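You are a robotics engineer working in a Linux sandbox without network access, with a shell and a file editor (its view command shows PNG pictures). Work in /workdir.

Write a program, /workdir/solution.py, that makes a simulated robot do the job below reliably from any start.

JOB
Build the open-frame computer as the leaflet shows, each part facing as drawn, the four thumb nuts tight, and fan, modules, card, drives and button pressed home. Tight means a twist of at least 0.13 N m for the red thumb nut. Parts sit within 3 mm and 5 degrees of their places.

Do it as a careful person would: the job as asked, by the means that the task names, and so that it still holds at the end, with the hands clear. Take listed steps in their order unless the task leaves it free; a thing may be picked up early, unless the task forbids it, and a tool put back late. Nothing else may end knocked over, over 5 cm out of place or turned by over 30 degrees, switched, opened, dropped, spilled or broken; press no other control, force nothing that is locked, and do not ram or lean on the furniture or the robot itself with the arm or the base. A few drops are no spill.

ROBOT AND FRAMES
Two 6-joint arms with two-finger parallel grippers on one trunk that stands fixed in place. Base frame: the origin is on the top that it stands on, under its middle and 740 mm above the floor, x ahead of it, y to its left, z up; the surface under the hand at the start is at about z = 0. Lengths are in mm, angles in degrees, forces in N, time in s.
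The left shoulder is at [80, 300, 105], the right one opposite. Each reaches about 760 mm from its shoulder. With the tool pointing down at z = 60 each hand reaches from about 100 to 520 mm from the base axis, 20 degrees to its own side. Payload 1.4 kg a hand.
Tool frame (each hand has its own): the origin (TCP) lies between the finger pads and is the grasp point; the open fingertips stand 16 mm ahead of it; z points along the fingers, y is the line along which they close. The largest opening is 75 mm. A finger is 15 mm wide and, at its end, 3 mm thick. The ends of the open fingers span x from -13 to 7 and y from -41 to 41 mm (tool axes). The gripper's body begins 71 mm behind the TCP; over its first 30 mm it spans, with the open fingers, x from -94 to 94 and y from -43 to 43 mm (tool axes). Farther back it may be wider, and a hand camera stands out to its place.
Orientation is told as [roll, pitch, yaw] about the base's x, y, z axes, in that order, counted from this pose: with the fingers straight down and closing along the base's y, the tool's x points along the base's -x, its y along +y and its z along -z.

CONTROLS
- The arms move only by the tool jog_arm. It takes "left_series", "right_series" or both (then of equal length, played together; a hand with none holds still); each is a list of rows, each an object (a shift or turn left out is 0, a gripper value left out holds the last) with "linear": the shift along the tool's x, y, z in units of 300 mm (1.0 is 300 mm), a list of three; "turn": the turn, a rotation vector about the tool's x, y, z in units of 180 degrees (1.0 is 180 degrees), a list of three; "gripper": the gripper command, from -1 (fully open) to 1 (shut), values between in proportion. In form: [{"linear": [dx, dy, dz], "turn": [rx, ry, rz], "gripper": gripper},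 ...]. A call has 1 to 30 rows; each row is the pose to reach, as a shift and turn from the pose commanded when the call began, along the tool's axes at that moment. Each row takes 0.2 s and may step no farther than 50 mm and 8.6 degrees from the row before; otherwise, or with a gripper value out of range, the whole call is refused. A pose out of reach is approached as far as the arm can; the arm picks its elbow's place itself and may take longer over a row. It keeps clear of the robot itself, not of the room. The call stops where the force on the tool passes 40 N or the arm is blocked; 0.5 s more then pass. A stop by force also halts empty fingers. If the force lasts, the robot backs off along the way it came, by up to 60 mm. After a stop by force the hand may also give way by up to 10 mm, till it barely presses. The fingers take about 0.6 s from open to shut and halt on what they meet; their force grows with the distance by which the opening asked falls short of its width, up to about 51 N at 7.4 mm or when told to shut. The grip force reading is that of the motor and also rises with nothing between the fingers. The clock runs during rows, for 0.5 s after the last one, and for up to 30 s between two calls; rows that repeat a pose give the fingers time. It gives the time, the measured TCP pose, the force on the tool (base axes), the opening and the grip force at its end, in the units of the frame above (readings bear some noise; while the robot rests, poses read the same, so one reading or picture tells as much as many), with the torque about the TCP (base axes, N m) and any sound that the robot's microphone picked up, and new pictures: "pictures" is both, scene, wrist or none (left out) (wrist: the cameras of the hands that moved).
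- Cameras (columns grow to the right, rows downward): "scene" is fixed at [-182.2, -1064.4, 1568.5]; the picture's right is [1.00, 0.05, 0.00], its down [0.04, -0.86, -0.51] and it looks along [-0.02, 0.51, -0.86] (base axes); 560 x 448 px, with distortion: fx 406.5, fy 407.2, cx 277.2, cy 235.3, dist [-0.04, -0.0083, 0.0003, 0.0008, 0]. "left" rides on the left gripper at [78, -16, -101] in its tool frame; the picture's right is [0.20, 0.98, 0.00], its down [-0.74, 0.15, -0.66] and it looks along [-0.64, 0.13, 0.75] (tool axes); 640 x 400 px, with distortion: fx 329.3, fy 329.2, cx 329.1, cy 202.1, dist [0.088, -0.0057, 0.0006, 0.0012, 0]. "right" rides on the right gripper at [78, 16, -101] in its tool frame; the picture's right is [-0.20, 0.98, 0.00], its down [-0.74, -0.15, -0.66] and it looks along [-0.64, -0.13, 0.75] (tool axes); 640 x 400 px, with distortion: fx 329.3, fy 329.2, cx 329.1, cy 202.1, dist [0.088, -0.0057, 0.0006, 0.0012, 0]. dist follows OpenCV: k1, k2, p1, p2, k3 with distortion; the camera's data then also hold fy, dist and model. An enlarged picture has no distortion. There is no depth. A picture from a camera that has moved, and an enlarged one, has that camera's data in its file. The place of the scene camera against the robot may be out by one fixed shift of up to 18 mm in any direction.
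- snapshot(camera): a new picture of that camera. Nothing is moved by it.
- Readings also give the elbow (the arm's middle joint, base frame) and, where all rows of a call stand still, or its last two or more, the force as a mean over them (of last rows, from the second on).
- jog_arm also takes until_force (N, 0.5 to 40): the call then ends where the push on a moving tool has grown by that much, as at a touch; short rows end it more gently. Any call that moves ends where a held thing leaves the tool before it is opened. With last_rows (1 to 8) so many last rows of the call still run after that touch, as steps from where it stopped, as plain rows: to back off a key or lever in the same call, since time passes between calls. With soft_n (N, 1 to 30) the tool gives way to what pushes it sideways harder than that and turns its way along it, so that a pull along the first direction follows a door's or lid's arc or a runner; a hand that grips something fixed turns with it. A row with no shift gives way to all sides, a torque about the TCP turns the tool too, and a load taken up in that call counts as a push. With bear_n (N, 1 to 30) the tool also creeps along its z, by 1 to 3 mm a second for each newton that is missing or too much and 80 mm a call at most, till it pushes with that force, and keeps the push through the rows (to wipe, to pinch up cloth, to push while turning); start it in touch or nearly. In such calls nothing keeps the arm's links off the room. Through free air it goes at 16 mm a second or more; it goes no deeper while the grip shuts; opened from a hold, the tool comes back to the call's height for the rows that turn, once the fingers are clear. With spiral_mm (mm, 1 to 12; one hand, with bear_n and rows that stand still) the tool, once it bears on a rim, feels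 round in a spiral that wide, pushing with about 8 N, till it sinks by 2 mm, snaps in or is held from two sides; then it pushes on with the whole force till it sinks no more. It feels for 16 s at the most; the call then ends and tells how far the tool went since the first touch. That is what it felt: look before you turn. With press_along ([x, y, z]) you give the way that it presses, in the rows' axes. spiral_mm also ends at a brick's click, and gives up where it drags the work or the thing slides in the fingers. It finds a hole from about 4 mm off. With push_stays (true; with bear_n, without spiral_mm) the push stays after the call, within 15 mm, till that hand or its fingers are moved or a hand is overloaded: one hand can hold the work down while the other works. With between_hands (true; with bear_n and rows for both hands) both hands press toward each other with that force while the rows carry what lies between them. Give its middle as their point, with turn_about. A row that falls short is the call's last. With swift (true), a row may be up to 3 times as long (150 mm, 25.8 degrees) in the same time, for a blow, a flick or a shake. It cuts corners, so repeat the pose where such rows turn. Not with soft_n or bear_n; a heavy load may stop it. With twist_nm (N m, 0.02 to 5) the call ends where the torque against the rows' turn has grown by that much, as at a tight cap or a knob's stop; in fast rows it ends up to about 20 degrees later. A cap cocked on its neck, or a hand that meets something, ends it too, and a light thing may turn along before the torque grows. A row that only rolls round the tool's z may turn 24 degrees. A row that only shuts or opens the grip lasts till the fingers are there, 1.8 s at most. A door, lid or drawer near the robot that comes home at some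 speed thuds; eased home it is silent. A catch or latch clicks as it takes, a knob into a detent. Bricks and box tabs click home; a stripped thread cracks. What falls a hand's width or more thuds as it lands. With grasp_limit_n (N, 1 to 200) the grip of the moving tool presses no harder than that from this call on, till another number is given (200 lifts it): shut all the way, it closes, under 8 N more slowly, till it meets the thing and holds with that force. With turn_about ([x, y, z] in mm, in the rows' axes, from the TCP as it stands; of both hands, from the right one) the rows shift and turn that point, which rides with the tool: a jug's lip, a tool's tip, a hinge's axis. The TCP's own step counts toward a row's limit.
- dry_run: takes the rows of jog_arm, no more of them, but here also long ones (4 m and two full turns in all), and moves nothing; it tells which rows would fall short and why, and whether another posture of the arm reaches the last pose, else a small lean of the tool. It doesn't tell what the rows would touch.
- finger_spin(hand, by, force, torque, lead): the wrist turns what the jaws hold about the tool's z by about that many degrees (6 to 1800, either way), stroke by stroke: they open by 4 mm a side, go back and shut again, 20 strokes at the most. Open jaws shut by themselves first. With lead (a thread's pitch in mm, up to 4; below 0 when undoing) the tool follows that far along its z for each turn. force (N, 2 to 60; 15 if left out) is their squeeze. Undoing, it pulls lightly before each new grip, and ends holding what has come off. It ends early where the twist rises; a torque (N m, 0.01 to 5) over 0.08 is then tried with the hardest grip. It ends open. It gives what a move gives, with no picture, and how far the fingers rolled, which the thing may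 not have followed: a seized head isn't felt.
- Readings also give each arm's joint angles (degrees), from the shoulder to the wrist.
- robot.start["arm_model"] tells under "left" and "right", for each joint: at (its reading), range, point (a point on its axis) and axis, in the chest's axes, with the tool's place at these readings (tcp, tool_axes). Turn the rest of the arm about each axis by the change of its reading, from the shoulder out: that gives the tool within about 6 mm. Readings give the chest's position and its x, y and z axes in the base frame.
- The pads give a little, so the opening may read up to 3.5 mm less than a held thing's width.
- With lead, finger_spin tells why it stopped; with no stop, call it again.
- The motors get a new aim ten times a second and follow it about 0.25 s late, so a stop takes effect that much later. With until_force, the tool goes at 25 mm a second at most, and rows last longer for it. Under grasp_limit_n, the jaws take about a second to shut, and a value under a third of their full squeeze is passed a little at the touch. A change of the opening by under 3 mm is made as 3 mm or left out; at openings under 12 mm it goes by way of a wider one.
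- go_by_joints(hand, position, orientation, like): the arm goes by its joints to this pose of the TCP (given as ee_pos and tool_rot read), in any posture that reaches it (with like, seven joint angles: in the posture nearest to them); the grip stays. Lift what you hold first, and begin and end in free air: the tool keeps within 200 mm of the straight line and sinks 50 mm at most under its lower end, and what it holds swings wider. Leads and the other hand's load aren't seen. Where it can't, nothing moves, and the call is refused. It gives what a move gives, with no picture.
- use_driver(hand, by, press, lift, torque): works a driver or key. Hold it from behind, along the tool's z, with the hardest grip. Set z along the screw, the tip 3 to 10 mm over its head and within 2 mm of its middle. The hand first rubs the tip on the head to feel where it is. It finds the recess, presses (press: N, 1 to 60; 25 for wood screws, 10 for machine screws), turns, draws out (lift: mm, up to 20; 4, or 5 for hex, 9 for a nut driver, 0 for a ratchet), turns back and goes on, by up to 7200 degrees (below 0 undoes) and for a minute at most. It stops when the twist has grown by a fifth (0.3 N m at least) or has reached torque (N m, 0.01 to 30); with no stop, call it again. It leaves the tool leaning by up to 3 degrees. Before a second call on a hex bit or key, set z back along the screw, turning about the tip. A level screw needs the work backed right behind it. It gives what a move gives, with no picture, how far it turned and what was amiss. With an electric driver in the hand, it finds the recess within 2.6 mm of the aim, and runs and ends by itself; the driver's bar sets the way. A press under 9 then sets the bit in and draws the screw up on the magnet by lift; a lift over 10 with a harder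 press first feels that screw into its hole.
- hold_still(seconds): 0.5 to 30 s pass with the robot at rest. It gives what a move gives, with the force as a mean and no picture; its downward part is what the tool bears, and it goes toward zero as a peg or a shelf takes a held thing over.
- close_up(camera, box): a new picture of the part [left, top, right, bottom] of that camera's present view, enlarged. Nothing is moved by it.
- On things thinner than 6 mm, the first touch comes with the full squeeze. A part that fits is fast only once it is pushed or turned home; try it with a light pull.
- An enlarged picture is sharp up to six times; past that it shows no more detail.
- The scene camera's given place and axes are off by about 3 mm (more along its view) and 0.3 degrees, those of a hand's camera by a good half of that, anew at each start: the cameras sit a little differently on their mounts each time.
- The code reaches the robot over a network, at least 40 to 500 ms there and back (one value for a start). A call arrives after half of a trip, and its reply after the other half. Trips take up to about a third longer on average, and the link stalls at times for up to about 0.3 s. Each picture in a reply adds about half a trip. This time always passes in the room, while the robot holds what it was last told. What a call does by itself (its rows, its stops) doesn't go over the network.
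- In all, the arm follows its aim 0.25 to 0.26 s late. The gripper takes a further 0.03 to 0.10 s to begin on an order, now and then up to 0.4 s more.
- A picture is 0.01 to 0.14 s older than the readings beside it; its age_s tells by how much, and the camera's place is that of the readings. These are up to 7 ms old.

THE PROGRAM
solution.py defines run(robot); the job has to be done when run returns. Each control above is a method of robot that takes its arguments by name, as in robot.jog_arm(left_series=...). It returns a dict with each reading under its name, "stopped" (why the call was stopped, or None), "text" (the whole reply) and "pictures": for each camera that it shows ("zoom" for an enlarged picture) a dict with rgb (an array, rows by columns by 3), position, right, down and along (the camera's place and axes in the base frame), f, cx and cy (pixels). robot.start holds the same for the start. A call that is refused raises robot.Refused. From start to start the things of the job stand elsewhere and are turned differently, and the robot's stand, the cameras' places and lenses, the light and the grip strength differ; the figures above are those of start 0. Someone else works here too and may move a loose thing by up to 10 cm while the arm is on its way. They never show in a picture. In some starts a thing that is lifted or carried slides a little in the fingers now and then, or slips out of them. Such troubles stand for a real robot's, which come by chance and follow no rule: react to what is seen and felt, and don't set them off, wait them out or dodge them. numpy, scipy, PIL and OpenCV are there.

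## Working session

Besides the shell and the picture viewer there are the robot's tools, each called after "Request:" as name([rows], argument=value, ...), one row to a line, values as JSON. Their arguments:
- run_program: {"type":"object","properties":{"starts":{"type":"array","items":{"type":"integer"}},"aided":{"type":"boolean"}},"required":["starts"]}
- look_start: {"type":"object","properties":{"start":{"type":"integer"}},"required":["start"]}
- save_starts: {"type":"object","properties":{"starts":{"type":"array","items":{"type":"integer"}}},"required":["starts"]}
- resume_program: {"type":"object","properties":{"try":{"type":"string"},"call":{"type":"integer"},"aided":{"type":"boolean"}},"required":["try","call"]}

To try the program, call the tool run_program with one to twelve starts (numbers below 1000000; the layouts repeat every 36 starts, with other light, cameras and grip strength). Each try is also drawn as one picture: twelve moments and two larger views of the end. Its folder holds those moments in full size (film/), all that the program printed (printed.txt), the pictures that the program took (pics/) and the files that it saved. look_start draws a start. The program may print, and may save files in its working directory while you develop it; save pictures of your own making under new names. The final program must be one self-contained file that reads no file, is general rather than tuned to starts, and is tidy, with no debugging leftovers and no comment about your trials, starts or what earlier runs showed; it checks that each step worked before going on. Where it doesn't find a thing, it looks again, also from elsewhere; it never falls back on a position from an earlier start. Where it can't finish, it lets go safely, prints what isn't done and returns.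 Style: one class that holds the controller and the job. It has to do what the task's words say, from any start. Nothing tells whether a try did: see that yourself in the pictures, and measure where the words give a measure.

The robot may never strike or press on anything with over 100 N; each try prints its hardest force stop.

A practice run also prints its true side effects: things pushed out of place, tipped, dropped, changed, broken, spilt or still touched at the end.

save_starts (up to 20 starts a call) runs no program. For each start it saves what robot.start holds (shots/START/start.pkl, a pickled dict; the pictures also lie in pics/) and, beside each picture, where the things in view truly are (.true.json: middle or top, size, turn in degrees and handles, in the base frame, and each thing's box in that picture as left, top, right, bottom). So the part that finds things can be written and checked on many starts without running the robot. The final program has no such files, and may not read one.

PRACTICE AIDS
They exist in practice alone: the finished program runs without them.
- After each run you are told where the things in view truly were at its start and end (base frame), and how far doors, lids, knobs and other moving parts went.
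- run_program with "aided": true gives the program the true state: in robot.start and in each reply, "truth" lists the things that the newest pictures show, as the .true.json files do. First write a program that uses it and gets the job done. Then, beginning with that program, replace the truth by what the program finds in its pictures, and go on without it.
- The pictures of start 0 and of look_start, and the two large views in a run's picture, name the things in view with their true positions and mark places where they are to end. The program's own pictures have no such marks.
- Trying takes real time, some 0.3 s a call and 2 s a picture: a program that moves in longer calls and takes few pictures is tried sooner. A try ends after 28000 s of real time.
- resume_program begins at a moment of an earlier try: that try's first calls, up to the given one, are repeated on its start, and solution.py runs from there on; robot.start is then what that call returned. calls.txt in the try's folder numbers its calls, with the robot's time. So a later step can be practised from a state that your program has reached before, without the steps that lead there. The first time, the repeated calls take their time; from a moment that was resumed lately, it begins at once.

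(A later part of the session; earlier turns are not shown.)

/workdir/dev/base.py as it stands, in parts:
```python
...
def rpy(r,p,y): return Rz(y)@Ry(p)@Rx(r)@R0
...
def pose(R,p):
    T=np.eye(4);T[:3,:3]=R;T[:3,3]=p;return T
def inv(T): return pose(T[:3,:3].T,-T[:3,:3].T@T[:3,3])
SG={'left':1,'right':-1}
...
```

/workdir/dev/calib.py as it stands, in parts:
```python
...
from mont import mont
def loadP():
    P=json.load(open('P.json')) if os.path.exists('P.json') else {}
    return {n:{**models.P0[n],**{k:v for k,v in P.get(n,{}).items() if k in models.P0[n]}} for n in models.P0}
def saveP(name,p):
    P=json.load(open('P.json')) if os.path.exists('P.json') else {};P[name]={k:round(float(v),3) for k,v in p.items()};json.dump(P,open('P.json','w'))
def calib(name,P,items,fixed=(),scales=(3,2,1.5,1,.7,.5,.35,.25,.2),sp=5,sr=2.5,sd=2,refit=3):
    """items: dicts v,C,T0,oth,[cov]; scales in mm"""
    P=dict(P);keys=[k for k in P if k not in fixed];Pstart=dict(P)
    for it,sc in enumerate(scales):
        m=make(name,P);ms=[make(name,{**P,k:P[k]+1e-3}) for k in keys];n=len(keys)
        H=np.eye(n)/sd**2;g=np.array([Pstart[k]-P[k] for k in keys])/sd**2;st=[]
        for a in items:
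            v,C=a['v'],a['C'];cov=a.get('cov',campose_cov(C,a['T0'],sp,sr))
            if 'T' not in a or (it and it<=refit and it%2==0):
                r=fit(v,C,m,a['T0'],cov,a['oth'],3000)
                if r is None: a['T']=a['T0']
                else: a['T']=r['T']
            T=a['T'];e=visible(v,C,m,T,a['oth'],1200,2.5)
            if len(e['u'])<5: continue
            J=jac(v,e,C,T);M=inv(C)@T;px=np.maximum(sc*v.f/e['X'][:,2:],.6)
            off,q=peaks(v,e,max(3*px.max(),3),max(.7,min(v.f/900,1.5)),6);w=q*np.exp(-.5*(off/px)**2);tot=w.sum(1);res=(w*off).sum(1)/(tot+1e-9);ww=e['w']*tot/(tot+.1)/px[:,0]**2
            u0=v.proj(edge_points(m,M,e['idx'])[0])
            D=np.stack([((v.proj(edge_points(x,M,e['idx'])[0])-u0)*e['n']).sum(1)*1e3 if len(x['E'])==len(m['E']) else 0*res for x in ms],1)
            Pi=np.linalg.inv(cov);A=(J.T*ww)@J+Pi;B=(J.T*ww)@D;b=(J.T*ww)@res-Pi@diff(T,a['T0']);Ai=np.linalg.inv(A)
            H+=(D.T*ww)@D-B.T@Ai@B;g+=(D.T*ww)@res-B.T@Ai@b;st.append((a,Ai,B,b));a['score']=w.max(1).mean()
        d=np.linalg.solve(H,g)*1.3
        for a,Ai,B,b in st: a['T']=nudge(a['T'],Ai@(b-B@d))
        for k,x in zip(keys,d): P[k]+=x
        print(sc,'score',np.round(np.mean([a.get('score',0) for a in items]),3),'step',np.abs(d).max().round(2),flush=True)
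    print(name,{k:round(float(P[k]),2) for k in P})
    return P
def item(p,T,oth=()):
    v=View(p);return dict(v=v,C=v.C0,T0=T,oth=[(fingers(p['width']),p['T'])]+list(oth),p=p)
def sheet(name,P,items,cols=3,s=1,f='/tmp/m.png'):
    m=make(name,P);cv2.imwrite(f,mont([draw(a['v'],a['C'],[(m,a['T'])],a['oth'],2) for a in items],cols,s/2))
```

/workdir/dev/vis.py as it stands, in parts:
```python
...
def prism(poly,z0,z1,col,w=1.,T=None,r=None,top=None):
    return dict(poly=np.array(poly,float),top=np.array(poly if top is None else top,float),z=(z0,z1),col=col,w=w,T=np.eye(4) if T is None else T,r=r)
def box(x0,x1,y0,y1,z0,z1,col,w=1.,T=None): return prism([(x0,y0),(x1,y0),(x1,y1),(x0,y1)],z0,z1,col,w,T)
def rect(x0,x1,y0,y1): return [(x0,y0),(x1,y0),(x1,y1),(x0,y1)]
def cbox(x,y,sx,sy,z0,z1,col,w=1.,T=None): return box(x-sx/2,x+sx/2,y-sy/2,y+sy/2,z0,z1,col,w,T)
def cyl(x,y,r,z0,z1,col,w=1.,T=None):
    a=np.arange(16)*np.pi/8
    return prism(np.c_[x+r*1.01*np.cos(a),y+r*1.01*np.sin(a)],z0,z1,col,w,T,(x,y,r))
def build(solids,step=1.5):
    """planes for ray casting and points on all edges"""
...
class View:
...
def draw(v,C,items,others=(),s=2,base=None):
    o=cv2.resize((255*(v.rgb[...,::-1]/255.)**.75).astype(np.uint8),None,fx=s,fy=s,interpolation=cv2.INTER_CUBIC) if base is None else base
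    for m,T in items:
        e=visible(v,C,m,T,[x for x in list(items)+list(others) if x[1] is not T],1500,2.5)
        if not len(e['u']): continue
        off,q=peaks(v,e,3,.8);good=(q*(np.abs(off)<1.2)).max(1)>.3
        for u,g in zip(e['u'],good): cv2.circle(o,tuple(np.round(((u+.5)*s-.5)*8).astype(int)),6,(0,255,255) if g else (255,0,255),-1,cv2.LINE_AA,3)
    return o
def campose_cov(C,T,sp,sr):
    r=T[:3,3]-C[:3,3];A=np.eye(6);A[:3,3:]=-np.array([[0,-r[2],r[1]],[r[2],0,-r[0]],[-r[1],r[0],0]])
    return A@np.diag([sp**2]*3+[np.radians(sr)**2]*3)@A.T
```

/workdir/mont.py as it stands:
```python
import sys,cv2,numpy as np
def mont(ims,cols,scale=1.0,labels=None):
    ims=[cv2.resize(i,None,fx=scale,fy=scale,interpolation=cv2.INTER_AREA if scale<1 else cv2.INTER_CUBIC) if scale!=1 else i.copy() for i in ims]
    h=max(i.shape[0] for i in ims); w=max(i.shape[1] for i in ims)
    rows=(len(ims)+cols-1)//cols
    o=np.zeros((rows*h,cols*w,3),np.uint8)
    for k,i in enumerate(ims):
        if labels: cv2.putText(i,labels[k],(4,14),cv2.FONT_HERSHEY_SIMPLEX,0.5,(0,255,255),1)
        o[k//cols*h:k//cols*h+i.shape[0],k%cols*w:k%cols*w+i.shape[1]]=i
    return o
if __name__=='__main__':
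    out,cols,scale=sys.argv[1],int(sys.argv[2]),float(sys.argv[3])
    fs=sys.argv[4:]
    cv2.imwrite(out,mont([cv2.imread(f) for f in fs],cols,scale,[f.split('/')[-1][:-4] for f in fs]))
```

```bash
cd /workdir/dev; cat > models.py <<'E'
from vis import *
e=.03
UP=np.array([[1,0,0],[0,0,-1],[0,1,0.]])  # local (x,y,z) -> (x,-z,y)
SIDE=np.array([[0,0,1],[1,0,0],[0,1,0.]])  # local (x,y,z) -> (z,x,y)
def board(p):
    s=[cbox(0,0,203,170,-1.6,0,'pcb')]
    for a in(-1,1):
        for b in(-1,1): s+=[cyl(a*p.hx,b*p.hy,p.hr,0,e,'ring',2),cyl(a*p.hx,b*p.hy,p.hi,0,2*e,'steel',1)]
    for y in(p.r1,p.r2): s+=[cbox(p.rx,y,p.rl,p.rw,0,p.rh,'black'),cbox(p.rx,y,p.rl-p.rw+p.rs,p.rs,p.rh,p.rh+e,'hole',.3)]
    s+=[cbox(p.ex,p.ey,p.ew,p.el,0,p.eh,'blue'),cbox(p.ex,p.ey,p.es,p.el-p.ew+p.es,p.eh,p.eh+e,'hole',.3)]
    s+=[cbox(p.sx,p.sy,p.sw,p.sw,0,p.sh,'cream')]
    for a in(-1,1):
        for b in(-1,1): s+=[cbox(p.sx+a*p.go,p.sy+b*p.gi,p.gw,p.gl,p.sh,p.gh,'cream',.5),cbox(p.sx+a*p.gi,p.sy+b*p.go,p.gl,p.gw,p.sh,p.gh,'cream',.5)]
    s+=[prism([(p.tx,p.ty),(p.tx+p.tl,p.ty),(p.tx,p.ty+p.tl)],0,e,'yellow')]
    for a in(-1,1): s+=[cyl(p.px+a*p.pd,p.py,4.,0,p.ph,'steel',0),cyl(p.px+a*p.pd,p.py,p.pr,p.ph,p.pt-2,'steel',.5),cyl(p.px+a*p.pd,p.py,p.pq,p.pt-2,p.pt,'steel',.5)]
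    for k in range(4): s+=[cyl(p.cx-k*p.cd,p.cy,3,0,p.ch,'steel',0),cyl(p.cx-k*p.cd,p.cy,p.cr,p.ch,p.ch+e,'ring',.5)]
    s+=[box(p.v0,p.v1,p.v2,p.v3,0,p.vh,'black',.3)]
    for x0,x1,h in((p.a1,p.b1,p.i1),(p.a2,p.b2,p.i2),(p.a3,p.b3,p.i3),(p.a4,p.b4,p.i4)): s+=[box(x0,x1,p.y0,p.y1,0,h,'steel',.5)]
    return s
def frame(p):
    s=[cbox(0,0,336,p.W,-p.t,0,'plate')]
    for a in(-1,1):
        for b in(-1,1): s+=[cyl(p.bx+a*p.hx,p.by+b*p.hy,p.sr,0,p.st-2,'steel',2),cyl(p.bx+a*p.hx,p.by+b*p.hy,p.sq,p.st-2,p.st,'steel',1)]
    for x in(p.x1,p.x2): s+=[cbox(x,p.dy,p.dw,p.dl,0,p.dh,'black'),cbox(x,p.dy,p.iw,p.il,p.dh,p.dh+e,'hole',.5)]
    s+=[cyl(p.kx,p.ky,p.kr,0,p.kh,'black'),cyl(p.kx,p.ky,p.ki,p.kh,p.kh+e,'hole',.5)]
    return s
def spacer(p): return [cyl(0,0,p.r,0,p.h,'white'),cyl(0,0,p.i,p.h,p.h+e,'grey')]
def nut(p): return [cyl(0,0,p.r,p.z,p.h,'red'),cyl(0,0,p.q,0,p.z,'red'),cyl(0,0,p.i,p.h,p.h+e,'hole')]
def button(p): return [cyl(0,0,p.q,0,p.z,'black'),cyl(0,0,p.r,p.z,p.h,'steel'),cyl(0,0,p.g,p.h,p.t,'green')]
def cut(a,c): return [(-a+c,-a),(a,-a),(a,a),(-a,a),(-a,-a+c)]
def chip(p): return [prism(cut(p.a,p.c),0,p.z,'pcb'),prism(cut(p.b,p.d),p.z,p.h,'steel'),prism([(p.t,p.t),(p.t+p.l,p.t),(p.t,p.t+p.l)],p.h,p.h+e,'yellow')]
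def chipstand(p): return [cbox(0,0,48,48,0,p.z,'black'),cbox(0,0,p.w,p.w,p.z,14,'black',0)]
def sink(p):
    s=[cbox(0,0,p.a,p.b,0,p.h,'steel'),cbox(0,0,p.L,p.w,p.z0,p.z1,'black')]
    for a in(-1,1): s+=[cyl(a*p.d,0,p.r,p.z1,p.z1+e,'steel',2),cbox(a*p.px,a*p.py,p.pw,p.pw,p.h,p.h+e,'steel',.5),cyl(a*p.px,a*p.py,p.pr,p.h,p.pt,'steel',.5)]
    return s
def fan(p):
    s=[cbox(0,0,p.a,p.a,0,p.h,'black'),cyl(0,0,p.R,p.h,p.h+e,'hole',.5),cyl(0,0,p.c,p.h,p.ch,'white',2)]
    return s+[cyl(a*p.d,b*p.d,p.r,p.h,p.h+e,'hole',2) for a in(-1,1) for b in(-1,1)]
def ram(p): return [cbox(0,0,p.L,p.w,p.z,34,'white'),box(p.x0,p.x1,-p.v,p.v,p.z1,34+p.dz,'purple'),cbox(0,0,p.L,1.3,0,p.z,'pcb',0)]
def ramstand(p): return [cbox(0,0,p.a,p.b,0,p.h,'grey')]
def drive(p): return [cbox(0,0,p.w,p.L,0,100,'drive'),box(-p.v,p.v,p.y0,p.y1,p.z0,100+p.dz,'orange'),box(0,p.w/2+e,-p.ly,p.ly,p.l0,p.l1,'label')]
def drivestand(p): return [cbox(0,0,p.a,p.b,0,p.h,'grey')]
def card(p):
    s=[box(p.x0,p.x1,p.y0,p.y1,p.z0,p.z1,'black'),box(p.g0,p.g1,p.g2,p.g3,p.z1,p.z1+e,'green',2),box(p.b0,p.b1,p.y1,p.y1+1.2,p.z0,76,'steel',.5)]
    for y in(p.f1,p.f2): s+=[cyl(y,p.fz,p.fr,0,p.x1+e,'green',1,pose(SIDE,[0,0,0])),cyl(y,p.fz,p.fi,0,p.x1+2*e,'black',1,pose(SIDE,[0,0,0]))]
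    return s
def cardstand(p): return [cbox(0,0,p.a,p.b,0,p.h,'grey')]
def finger(p,width,w=1.):
    s=[];S=[(-71,-94,p.f3,p.g3,p.t3),(p.z2,p.b2,p.f2,p.g2,p.t2),(p.z1,p.b1,p.f1,p.g1,p.t1),(p.z4,p.b4,p.f4,0,p.t4),(16,p.b0,p.f0,0,p.t0)]
    for sg in(-1,1):
        r=[rect(b,f,*sorted([sg*(width/2+g),sg*(width/2+t)])) for z,b,f,g,t in S]
        s+=[prism(r[k],S[k][0],S[k+1][0],'finger',w*(k>0),top=r[k+1]) for k in range(4)]
    return s+[box(-94,10,-45,45,-110,-68,'finger',0)]
P0=dict(board=dict(hx=94.3,hy=77.3,hr=5,hi=2.5,r1=-62,r2=-42,rx=16,rl=141,rw=8.5,rh=7,rs=4,ex=-70,ey=14,ew=8.5,el=92.5,eh=10,es=4,sx=22,sy=8,sw=45,sh=3.5,tx=-9,ty=-23,tl=10,
  px=22,pd=55,py=8,ph=12,pr=2,pq=1,pt=26,cx=-22,cd=8,cy=48,ch=7.5,cr=2.8,i1=25,i2=30,i3=30,i4=16,go=21,gi=15,gw=3,gl=8,gh=5.5,v0=-10.5,v1=54.5,v2=41.5,v3=58.5,vh=20,
  a1=-47,b1=-29,a2=-25,b2=-4,a3=2,b3=23,a4=30,b4=48,y0=63,y1=85),
 frame=dict(W=196,t=5,bx=-52,by=0,hx=94.3,hy=77.3,sr=2,sq=1,st=30,x1=94,x2=134,dy=40,dw=15.6,dl=79,dh=24,iw=10.5,il=73.8,kx=114,ky=-55,kr=19,ki=10.6,kh=16),
 spacer=dict(r=6.5,h=16,i=2.5),nut=dict(r=9,z=5,h=20,q=6,i=2.1),button=dict(q=10,z=13,r=13.5,h=22,g=9.5,t=24),
 chip=dict(a=19,c=5,z=1.5,b=16.5,d=7,h=4.5,t=-12,l=10),chipstand=dict(z=3,w=26),
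 sink=dict(a=56,b=56,h=28,L=128,w=15,z0=3,z1=6,d=55,r=2.8,px=23,py=23,pw=8,pr=2,pt=35),
 fan=dict(a=56,h=15,R=26,c=8,ch=15.3,d=23,r=2.2),
 ram=dict(L=133,w=7,z=6,x0=34,x1=62,v=3.6,z1=28,dz=.1),ramstand=dict(a=152,b=70,h=10),
 drive=dict(w=7,L=70,v=3.6,y0=21,y1=35.1,z0=93,dz=.1,ly=28,l0=32,l1=90),drivestand=dict(a=80,b=90,h=22),
 card=dict(x0=-8,x1=8,y0=-72,y1=71,z0=12,z1=70,g0=-6,g1=6,g2=-66,g3=-18,b0=-9,b1=9,f1=-35,f2=30,fz=42,fr=25,fi=23),cardstand=dict(a=60,b=120,h=15),
 finger=dict(f3=7,g3=2,t3=28,z2=-52,b2=-55,f2=7,g2=1.7,t2=21,z1=-12,b1=-23,f1=6.7,g1=.2,t1=6.5,z4=6,b4=-10,f4=6.5,t4=3.5,b0=-3,f0=4,t0=2))
class NS:
    def __init__(s,d): s.__dict__.update(d)
def make(name,P,*a): return build(globals()[name](NS(P),*a),1.5 if name in('board','frame') else .8)
import json,os
def loadP():
    f='/workdir/dev/P.json';P=json.load(open(f)) if os.path.exists(f) else {}
    return {n:{**P0[n],**{k:v for k,v in P.get(n,{}).items() if k in P0[n]}} for n in P0}
def fingers(width,w=0): return make('finger',loadP()['finger'],width,w)
E
python - <<'E'
import json
P=json.load(open('P.json'));P.pop('frame')
for k in('es','pr','ph','ex','ew'):P['board'].pop(k)
json.dump(P,open('P.json','w'))
s=open('calib.py').read()
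a=s.index('def loadP');b=s.index('def saveP')
s=s[:a]+s[b:]
s=s.replace("m=make(name,P);ms=[make(name,{**P,k:P[k]+1e-3}) for k in keys];n=len(keys)","cache={};n=len(keys)")
s=s.replace("""            v,C=a['v'],a['C'];cov""","""            g_=a.get('args',())
            if g_ not in cache: cache[g_]=make(name,P,*g_),[make(name,{**P,k:P[k]+1e-3},*g_) for k in keys]
            m,ms=cache[g_]
            v,C=a['v'],a['C'];cov""")
s=s.replace("m=make(name,P);cv2.imwrite(f,mont([draw(a['v'],a['C'],[(m,a['T'])],a['oth'],2) for a in items],cols,s/2))","cv2.imwrite(f,mont([draw(a['v'],a['C'],[(make(name,P,*a.get('args',())),a['T'])],a['oth'],2) for a in items],cols,s/2))")
open('calib.py','w').write(s)
E
cat > t8.py <<'E'
from calib import *
L=pickle.load(open('../runs/009_start21/log.pkl','rb'))
P=loadP();it=[]
def mk(p,T,w):
    v=View(p);return dict(v=v,C=inv(T)@v.C0,T0=np.eye(4),oth=[],args=(round(w,0),1.),cov=np.diag([1.7**2]*3+[.003**2]*3))
for i in(1,3,5,8,11,13,15,18): it.append(mk(L[i],L[i]['T'],L[i]['width']))
for st in range(1,38,2):
    d=pickle.load(open(f'../shots/{st}/start.pkl','rb'))
    for h in SG: it.append(mk(d['pictures'][h],pose(rpy(*d[h+'_tool_rot']),d[h+'_ee_pos']),75))
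p=calib('finger',P['finger'],it,fixed=('f3','g3','t3','z2'),scales=(2,1.5,1,.7,.5,.35,.25,.2),sd=3,refit=4)
saveP('finger',p)
D=np.array([a['T'][:3,3] for a in it]);print(D[:8],D[8:].mean(0),D[8:].std(0),[round(a['score'],2) for a in it])
sheet('finger',p,it[:6],3,.8)
E
export OMP_NUM_THREADS=1 OPENBLAS_NUM_THREADS=1; time python t8.py
```

```text
2 score 0.522 step 9.25
1.5 score 0.516 step 2.95
1 score 0.522 step 2.11
0.7 score 0.512 step 0.89
0.5 score 0.507 step 1.0
0.35 score 0.498 step 1.3
0.25 score 0.482 step 0.49
0.2 score 0.481 step 0.72
finger {'f3': 7.0, 'g3': 2.0, 't3': 28.0, 'z2': -52.0, 'b2': -67.46, 'f2': 5.07, 'g2': 3.8, 't2': 25.13, 'z1': -10.44, 'b1': -28.54, 'f1': 5.35, 'g1': 0.67, 't1': 7.6, 'z4': 15.02, 'b4': -6.31, 'f4': 5.69, 't4': 2.93, 'b0': -2.97, 'f0': 4.01, 't0': 2.0}
[[ 0.23  0.37  0.2 ]
 [ 0.19  0.32  0.14]
 [ 0.07  0.36  0.48]
 [-6.23  1.74  5.85]
 [ 2.01  1.36 -1.05]
 [ 1.97  1.23 -1.09]
 [ 1.54  1.21 -1.03]
 [-5.13 -0.12  5.06]] [-0.01 -0.02  0.14] [1.51 1.29 1.78] [np.float64(0.59), np.float64(0.58), np.float64(0.42), np.float64(0.38), np.float64(0.56), np.float64(0.57), np.float64(0.62), np.float64(0.68), np.float64(0.18), np.float64(0.53), np.float64(0.4), np.float64(0.57), np.float64(0.48), np.float64(0.49), np.float64(0.44), np.float64(0.47), np.float64(0.44), np.float64(0.47), np.float64(0.41), np.float64(0.56), np.float64(0.45), np.float64(0.59), np.float64(0.22), np.float64(0.52), np.float64(0.42), np.float64(0.48), np.float64(0.52), np.float64(0.54), np.float64(0.54), np.float64(0.52), np.float64(0.57), np.float64(0.47), np.float64(0.48), np.float64(0.51), np.float64(0.51), np.float64(0.45), np.float64(0.36), np.float64(0.59), np.float64(0.51), np.float64(0.37), np.float64(0.43), np.float64(0.61), np.float64(0.37), np.float64(0.49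), np.float64(0.23), np.float64(0.57)]
real	0m35.969s
user	0m34.377s
sys	0m1.087s
```

View /tmp/m.png

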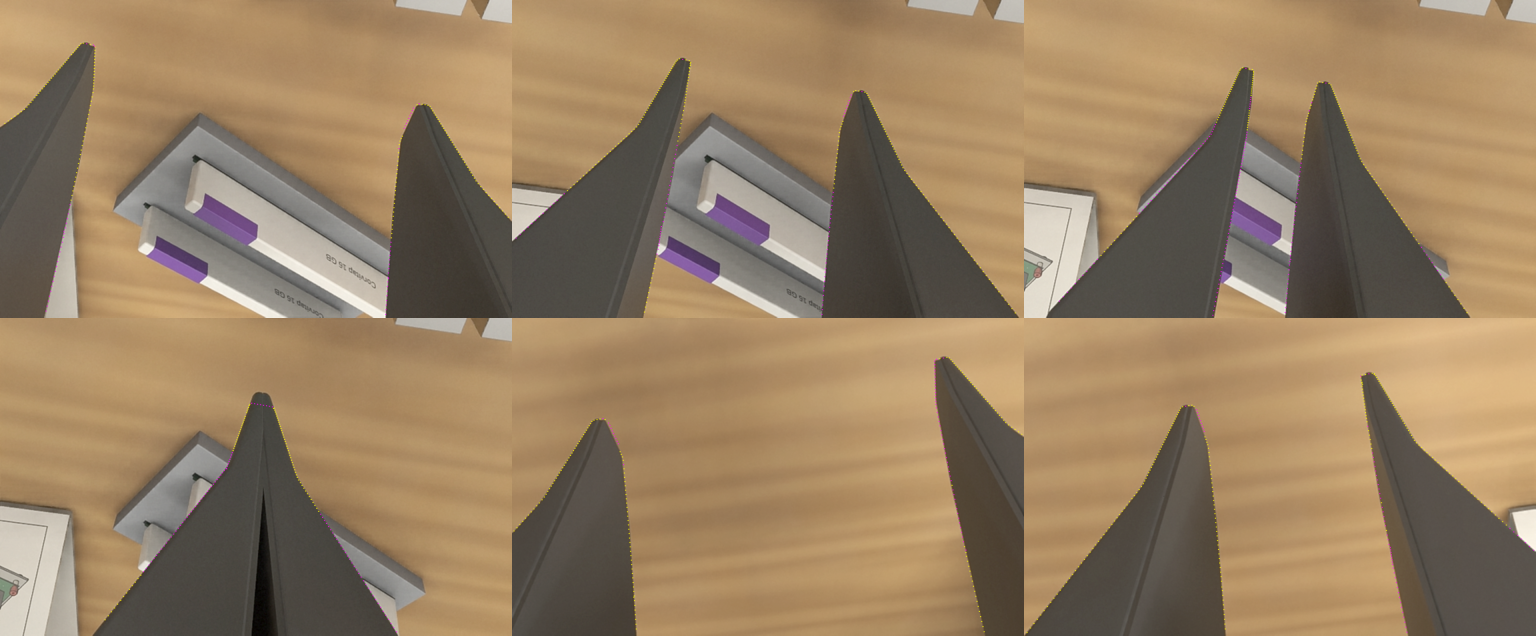

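```bash
cd /workdir/dev; cat > t9.py <<'E'
from calib import *
import sys
A=pickle.load(open('../runs/006_start4/log.pkl','rb'));B=pickle.load(open('../runs/009_start21/log.pkl','rb'))
P=loadP()
def TT(x,y,z,yaw): return pose(Rz(yaw),[x,y,z])
def items(L,ids,name,T,oth=(),pre=None,sp=6,sr=2.5):
    o=[]
    for i in ids:
        a=item(L[i],T,oth)
        if pre:  # correct the camera from the wide picture with a big model
            w=item(L[i-1],pre[1]);r=fit(w['v'],w['C'],pre[0],pre[1],campose_cov(w['C'],pre[1],sp,sr),w['oth'],6000)
            D=pre[1]@inv(r['T']);a['C']=D@a['C'];a['oth'][0]=(a['oth'][0][0],D@a['oth'][0][1]);a['cov']=campose_cov(a['C'],T,1.5,.7)
        o.append(a)
    return o
def go(name,it,fixed,show=9,**k):
    p=calib(name,P[name],it,fixed=fixed,**k);saveP(name,p);print([round(float(a['score']),2) for a in it]);sheet(name,p,it[-show:],3,.6,f'/tmp/c_{name}.png');return p
S=(2,1.5,1,.7,.5,.35,.25,.2,.15,.12)
for name in sys.argv[1:]:
  if name=='spacer': go(name,items(B,[41,43,45,47],name,TT(415,-162,0,0)),('r',),scales=S,show=3,sd=1)
  if name=='nut': go(name,items(A,[77,79],name,TT(426,159,0,0))+items(B,[49,51,53,55],name,TT(393,-204,0,0)),('r',),scales=S,show=3,sd=1)
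  if name=='button': go(name,items(B,[33,35,37,39],name,TT(483,-120,0,0)),('r',),scales=S,show=3,sd=1)
  if name=='chip':
    st=TT(223,-102,0,-92);go(name,items(A,range(23,34,2),name,TT(223,-102,14,-92),[(make('chipstand',P['chipstand']),st)]),('a',),scales=S,show=3,sd=1)
  if name=='sink': go(name,items(A,range(15,22,2),name,TT(470,-229,0,-6)),('L',),show=3)
  if name=='fan': go(name,items(A,range(100,106),name,TT(519,620,0,-13)),('a',),show=3,sd=1)
  if name=='ram':
    st=(make('ramstand',P['ramstand']),TT(423,441,0,-87));m=make('ram',P['ram']);a,b=TT(404,440,4,-87),TT(441,442,4,-87)
    go(name,items(A,range(81,90,2),name,a,[st,(m,b)],st,6,3)+items(A,range(81,90,2),name,b,[st,(m,a)],st,6,3),('L',),show=3,sd=1)
  if name=='drive':
    st=(make('drivestand',P['drivestand']),TT(233,645,0,-76));m=make('drive',P['drive']);a,b=TT(238,626,4,-76),TT(228,664,4,-76)
    go(name,items(A,range(90,100),name,a,[st,(m,b)]),('L',),show=3)
  if name=='card':
    st=(make('cardstand',P['cardstand']),TT(352,-346,0,-57))
    go(name,items(A,range(0,14),name,TT(349,-347,4,-57),[st]),('y0',),show=6,sd=3)
  if name=='frame':
    T=TT(260,148,16,-94);U=TT(304,52,16,-88);m=make('frame',P['frame'])
    go(name,items(A,range(52,76),name,T)+items(B,range(56,80,2),name,U)+items(B,range(57,80,2),name,U,(),(m,U)),(),show=12)
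  if name=='board':
    T=TT(265,454,21.6,-92);U=TT(305,353,21.6,-89);m=make('board',P['board'])
    go(name,items(A,range(35,52,2),name,T)+items(B,range(80,120,2),name,U)+items(B,range(81,120,2),name,U,(),(m,U)),(),show=18,sd=1.5,scales=(1.5,1,.7,.5,.35,.25,.2,.15))
E
export OMP_NUM_THREADS=1 OPENBLAS_NUM_THREADS=1; python t9.py spacer nut button chip sink fan ram drive card | grep -v score; python - <<'E'
import cv2,numpy as np
cv2.imwrite('/tmp/m1.png',np.concatenate([cv2.imread(f'/tmp/c_{n}.png')[:238] for n in 'spacer nut button chip sink'.split()]))
cv2.imwrite('/tmp/m2.png',np.concatenate([cv2.resize(i,(1152,int(i.shape[0]*1152/i.shape[1]))) for i in [cv2.imread(f'/tmp/c_{n}.png') for n in 'fan ram drive card'.split()]]))
E
```

```text
spacer {'r': 6.5, 'h': 16.02, 'i': 2.48}
[0.75, 0.77, 0.85, 0.78]
nut {'r': 9.0, 'z': 6.39, 'h': 20.07, 'q': 6.1, 'i': 2.32}
[0.64, 0.09, 0.61, 0.69, 0.68, 0.61]
button {'q': 9.97, 'z': 12.9, 'r': 13.5, 'h': 21.13, 'g': 9.6, 't': 23.06}
[0.55, 0.12, 0.56, 0.1]
chip {'a': 19.0, 'c': 5.21, 'z': -0.02, 'b': 15.85, 'd': 7.82, 'h': 3.56, 't': -11.02, 'l': 10.17}
[0.51, 0.57, 0.47, 0.54, 0.43, 0.59]
sink {'a': 51.29, 'b': 54.11, 'h': 25.3, 'L': 128.0, 'w': 14.68, 'z0': 2.93, 'z1': 2.03, 'd': 54.67, 'r': 0.96, 'px': 21.29, 'py': 22.36, 'pw': 9.14, 'pr': 0.86, 'pt': 30.66}
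[0.51, 0.44, 0.36, 0.23]
fan {'a': 56.0, 'h': 14.41, 'R': 26.14, 'c': 8.0, 'ch': 15.34, 'd': 23.68, 'r': 1.86}
[0.66, 0.12, 0.54, 0.1, 0.45, 0.17]
ram {'L': 133.0, 'w': 6.49, 'z': 7.48, 'x0': 31.17, 'x1': 61.54, 'v': 3.47, 'z1': 27.55, 'dz': 0.5}
[0.78, 0.42, 0.56, 0.68, 0.61, 0.52, 0.04, 0.58, 0.69, 0.7]
drive {'w': 6.45, 'L': 70.0, 'v': 3.63, 'y0': 20.54, 'y1': 35.91, 'z0': 94.21, 'dz': 0.26, 'ly': 28.58, 'l0': 31.14, 'l1': 91.85}
[0.5, 0.47, 0.77, 0.83, 0.46, 0.21, 0.68, 0.58, 0.59, 0.63]
card {'x0': -13.79, 'x1': 2.49, 'y0': -72.0, 'y1': 69.36, 'z0': 10.49, 'z1': 68.34, 'g0': -11.48, 'g1': 0.68, 'g2': -65.91, 'g3': -18.11, 'b0': -9.11, 'b1': 2.49, 'f1': -37.44, 'f2': 25.62, 'fz': 36.25, 'fr': 25.48, 'fi': 22.66}
[0.38, 0.56, 0.49, 0.35, 0.32, 0.36, 0.53, 0.42, 0.51, 0.45, 0.54, 0.43, 0.41, 0.38]
```

View /tmp/m1.png

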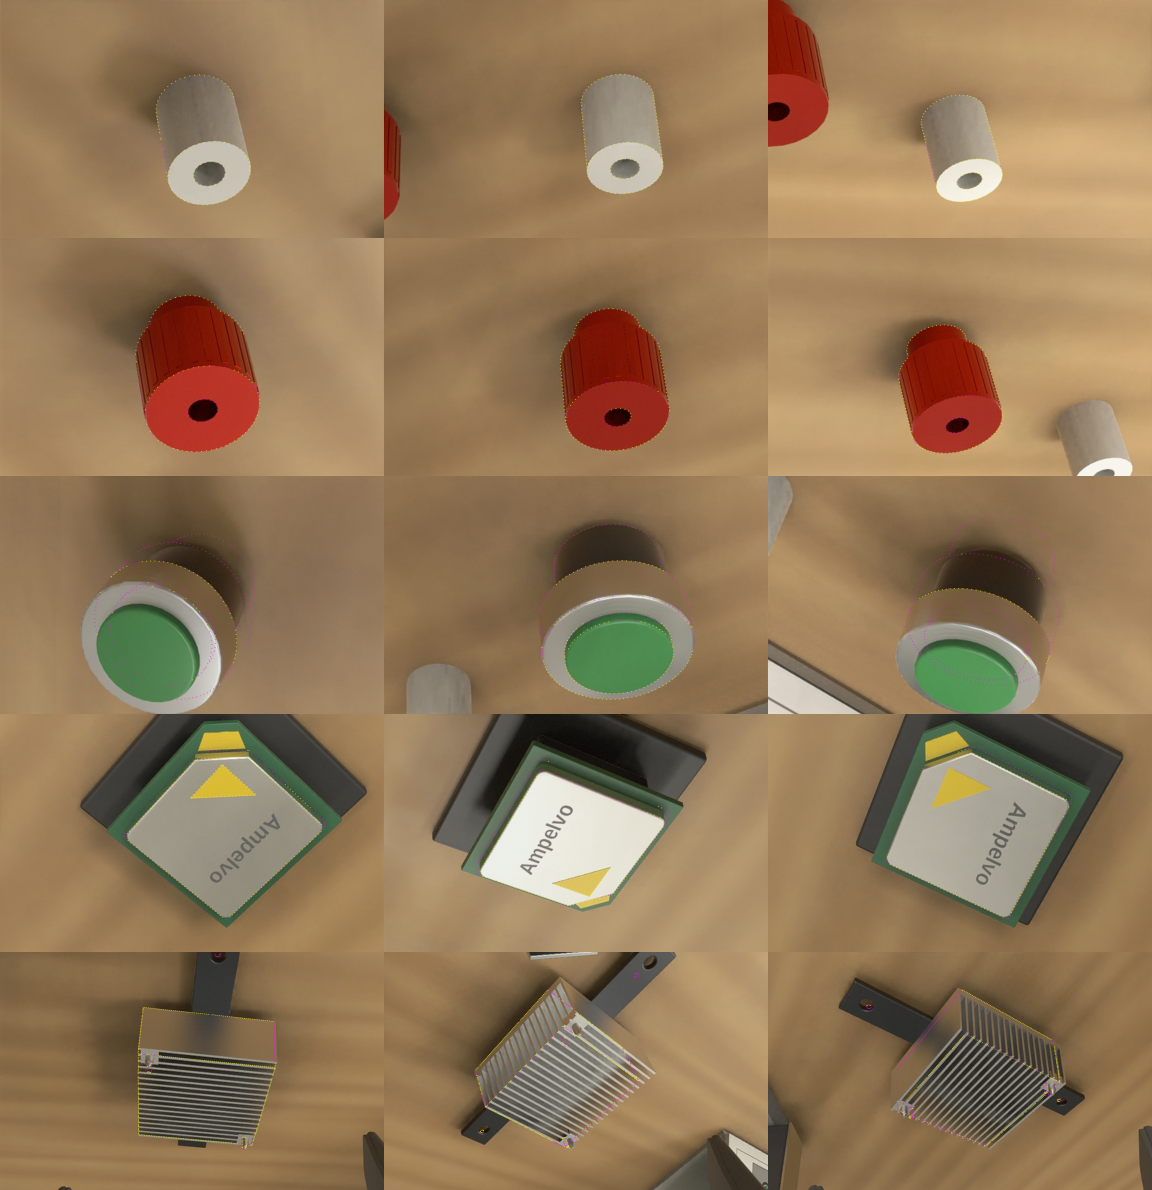

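View /tmp/m2.png

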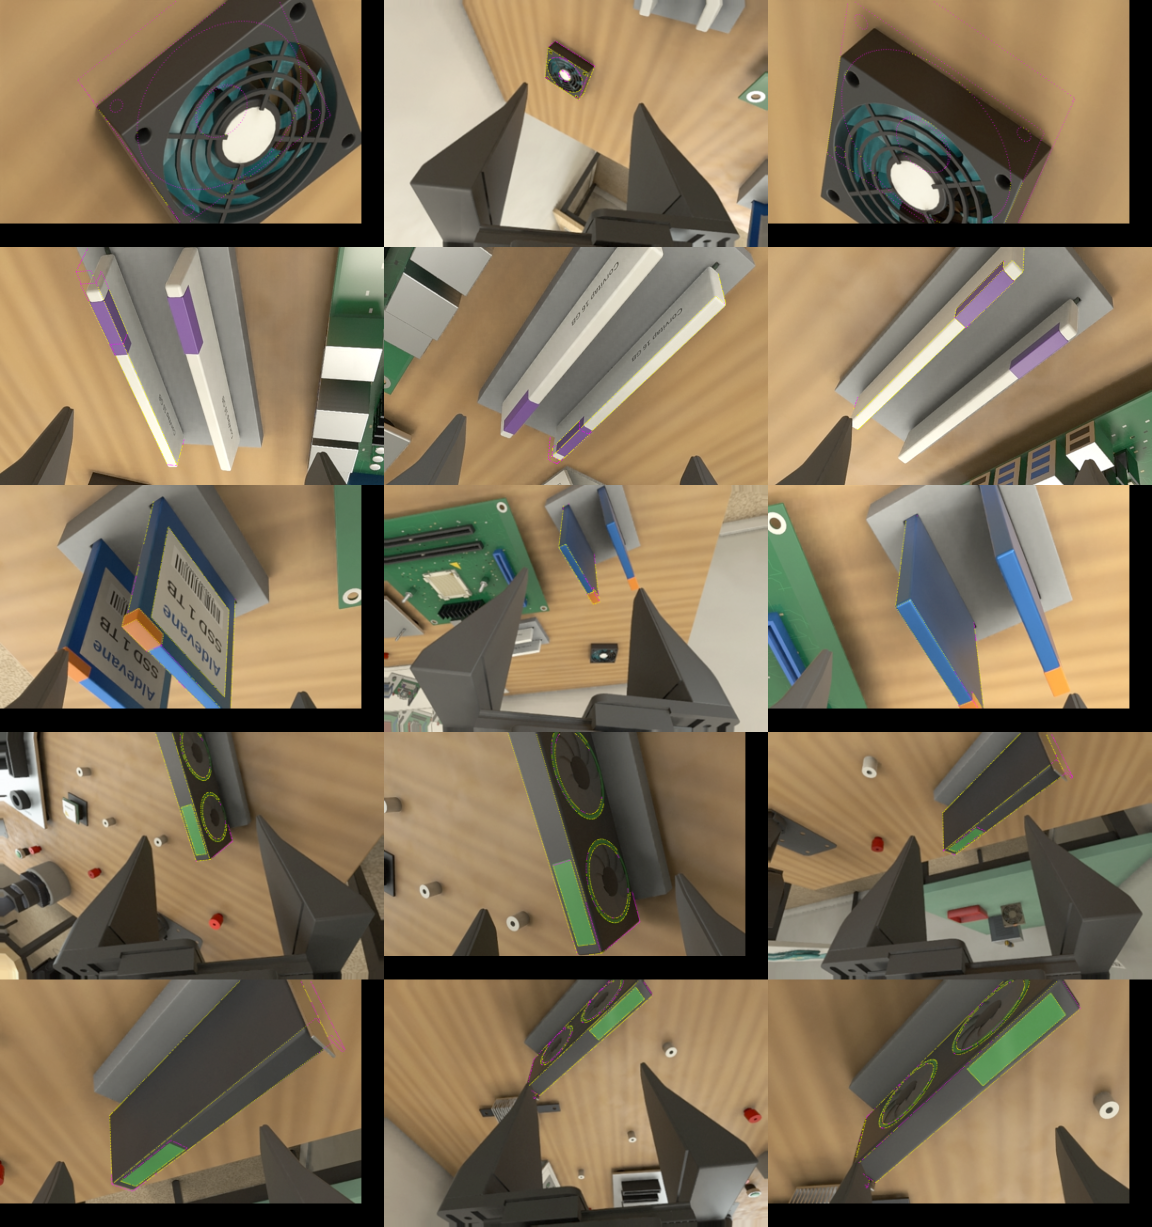

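```bash
cd /workdir/dev; python - <<'E'
import json
P=json.load(open('P.json'))
for k in('button','sink','fan','chip','card'):P.pop(k)
json.dump(P,open('P.json','w'))
s=open('t9.py').read()
s=s.replace("name,TT(483,-120,0,0)),('r',)","name,TT(483,-120,0,0),(),(make(name,P[name]),TT(483,-120,0,0))),('r',)")
s=s.replace("items(A,range(15,22,2),name,TT(470,-229,0,-6)),('L',),show=3)","items(A,range(15,22,2),name,TT(470,-229,0,-6),(),(make(name,P[name]),TT(470,-229,0,-6))),('L','b','pt','pr','r'),show=3,sd=1,scales=(1.5,1,.7,.5,.35,.25,.2))")
s=s.replace("items(A,range(100,106),name,TT(519,620,0,-13)),('a',)","items(A,range(101,106,2),name,TT(519,620,0,-13),(),(make(name,P[name]),TT(519,620,0,-13))),('a','h')")
s=s.replace("),('a',),scales=S,show=3,sd=1)","),('a','z'),scales=S,show=3,sd=1)")
s=s.replace("('y0',),show=6,sd=3","('y0','x0','b0','b1'),show=3,sd=3")
open('t9.py','w').write(s)
s=open('models.py').read()
s=s.replace("cyl(a*p.d,0,p.r,p.z1,p.z1+e,'steel',2)","cyl(a*p.d,0,p.r,p.z1,p.z1+e,'wood',2)").replace("z0=3,z1=6,d=55,r=2.8,px=23,py=23","z0=4,z1=6,d=55,r=3,px=23.5,py=23.5")
s=s.replace("card=dict(x0=-8,x1=8,y0=-72,y1=71,z0=12,z1=70,g0=-6,g1=6,g2=-66,g3=-18,b0=-9,b1=9,f1=-35,f2=30,fz=42,fr=25,fi=23)","card=dict(x0=-8,x1=8,y0=-72,y1=69.5,z0=11,z1=69,g0=-6,g1=6,g2=-66,g3=-18,b0=-9,b1=9,f1=-37.4,f2=25.6,fz=37,fr=25.4,fi=22.7)")
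open('models.py','w').write(s)
E
export OMP_NUM_THREADS=1 OPENBLAS_NUM_THREADS=1; (python t9.py frame | grep -v score > /tmp/o1 &  python t9.py  button chip sink fan card | grep -v score; wait; cat /tmp/o1); python - <<'E'
import cv2,numpy as np
cv2.imwrite('/tmp/m1.png',np.concatenate([cv2.resize(i,(1152,int(i.shape[0]*1152/i.shape[1]))) for i in [cv2.imread(f'/tmp/c_{n}.png') for n in 'button sink fan card'.split()]]))
E
python -c "
import json;print(json.load(open('P.json')).keys())"
```

```text
button {'q': 10.06, 'z': 13.21, 'r': 13.5, 'h': 21.41, 'g': 9.53, 't': 23.38}
[0.48, 0.59, 0.55, 0.55]
chip {'a': 19.0, 'c': 5.12, 'z': 1.5, 'b': 16.09, 'd': 8.05, 'h': 4.39, 't': -11.16, 'l': 10.27}
[0.58, 0.72, 0.72, 0.57, 0.66, 0.66]
sink {'a': 54.83, 'b': 56.0, 'h': 28.4, 'L': 128.0, 'w': 15.85, 'z0': 2.98, 'z1': 5.22, 'd': 54.91, 'r': 3.0, 'px': 23.36, 'py': 23.65, 'pw': 8.61, 'pr': 2.0, 'pt': 35.0}
[0.43, 0.48, 0.4, 0.34]
fan {'a': 56.0, 'h': 15.0, 'R': 26.28, 'c': 8.0, 'ch': 15.01, 'd': 23.64, 'r': 2.18}
[0.59, 0.46, 0.48]
card {'x0': -8.0, 'x1': 8.35, 'y0': -72.0, 'y1': 68.06, 'z0': 12.61, 'z1': 70.1, 'g0': -5.65, 'g1': 6.52, 'g2': -65.89, 'g3': -18.02, 'b0': -9.0, 'b1': 9.0, 'f1': -37.57, 'f2': 25.25, 'fz': 38.22, 'fr': 25.38, 'fi': 22.58}
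[0.4, 0.57, 0.51, 0.39, 0.34, 0.36, 0.56, 0.47, 0.51, 0.44, 0.58, 0.44, 0.4, 0.37]
frame {'W': 195.36, 't': 5.37, 'bx': -51.87, 'by': 0.37, 'hx': 94.75, 'hy': 77.3, 'sr': 1.29, 'sq': 0.19, 'st': 26.86, 'x1': 93.47, 'x2': 133.65, 'dy': 40.38, 'dw': 15.59, 'dl': 78.55, 'dh': 24.11, 'iw': 10.46, 'il': 73.76, 'kx': 113.6, 'ky': -55.03, 'kr': 18.94, 'ki': 10.63, 'kh': 16.29}
[0.76, 0.69, 0.63, 0.63, 0.69, 0.67, 0.57, 0.64, 0.74, 0.71, 0.65, 0.66, 0.66, 0.65, 0.67, 0.68, 0.7, 0.68, 0.59, 0.59, 0.65, 0.61, 0.64, 0.58, 0.59, 0.59, 0.57, 0.55, 0.6, 0.59, 0.59, 0.56, 0.76, 0.62, 0.63, 0.62, 0.43, 0.28, 0.38, 0.44, 0.67, 0.83, 0.76, 0.69, 0.78, 0.75, 0.63, 0.58]
dict_keys(['board', 'finger', 'spacer', 'nut', 'ram', 'drive', 'button', 'chip', 'sink', 'fan', 'card', 'frame'])
```

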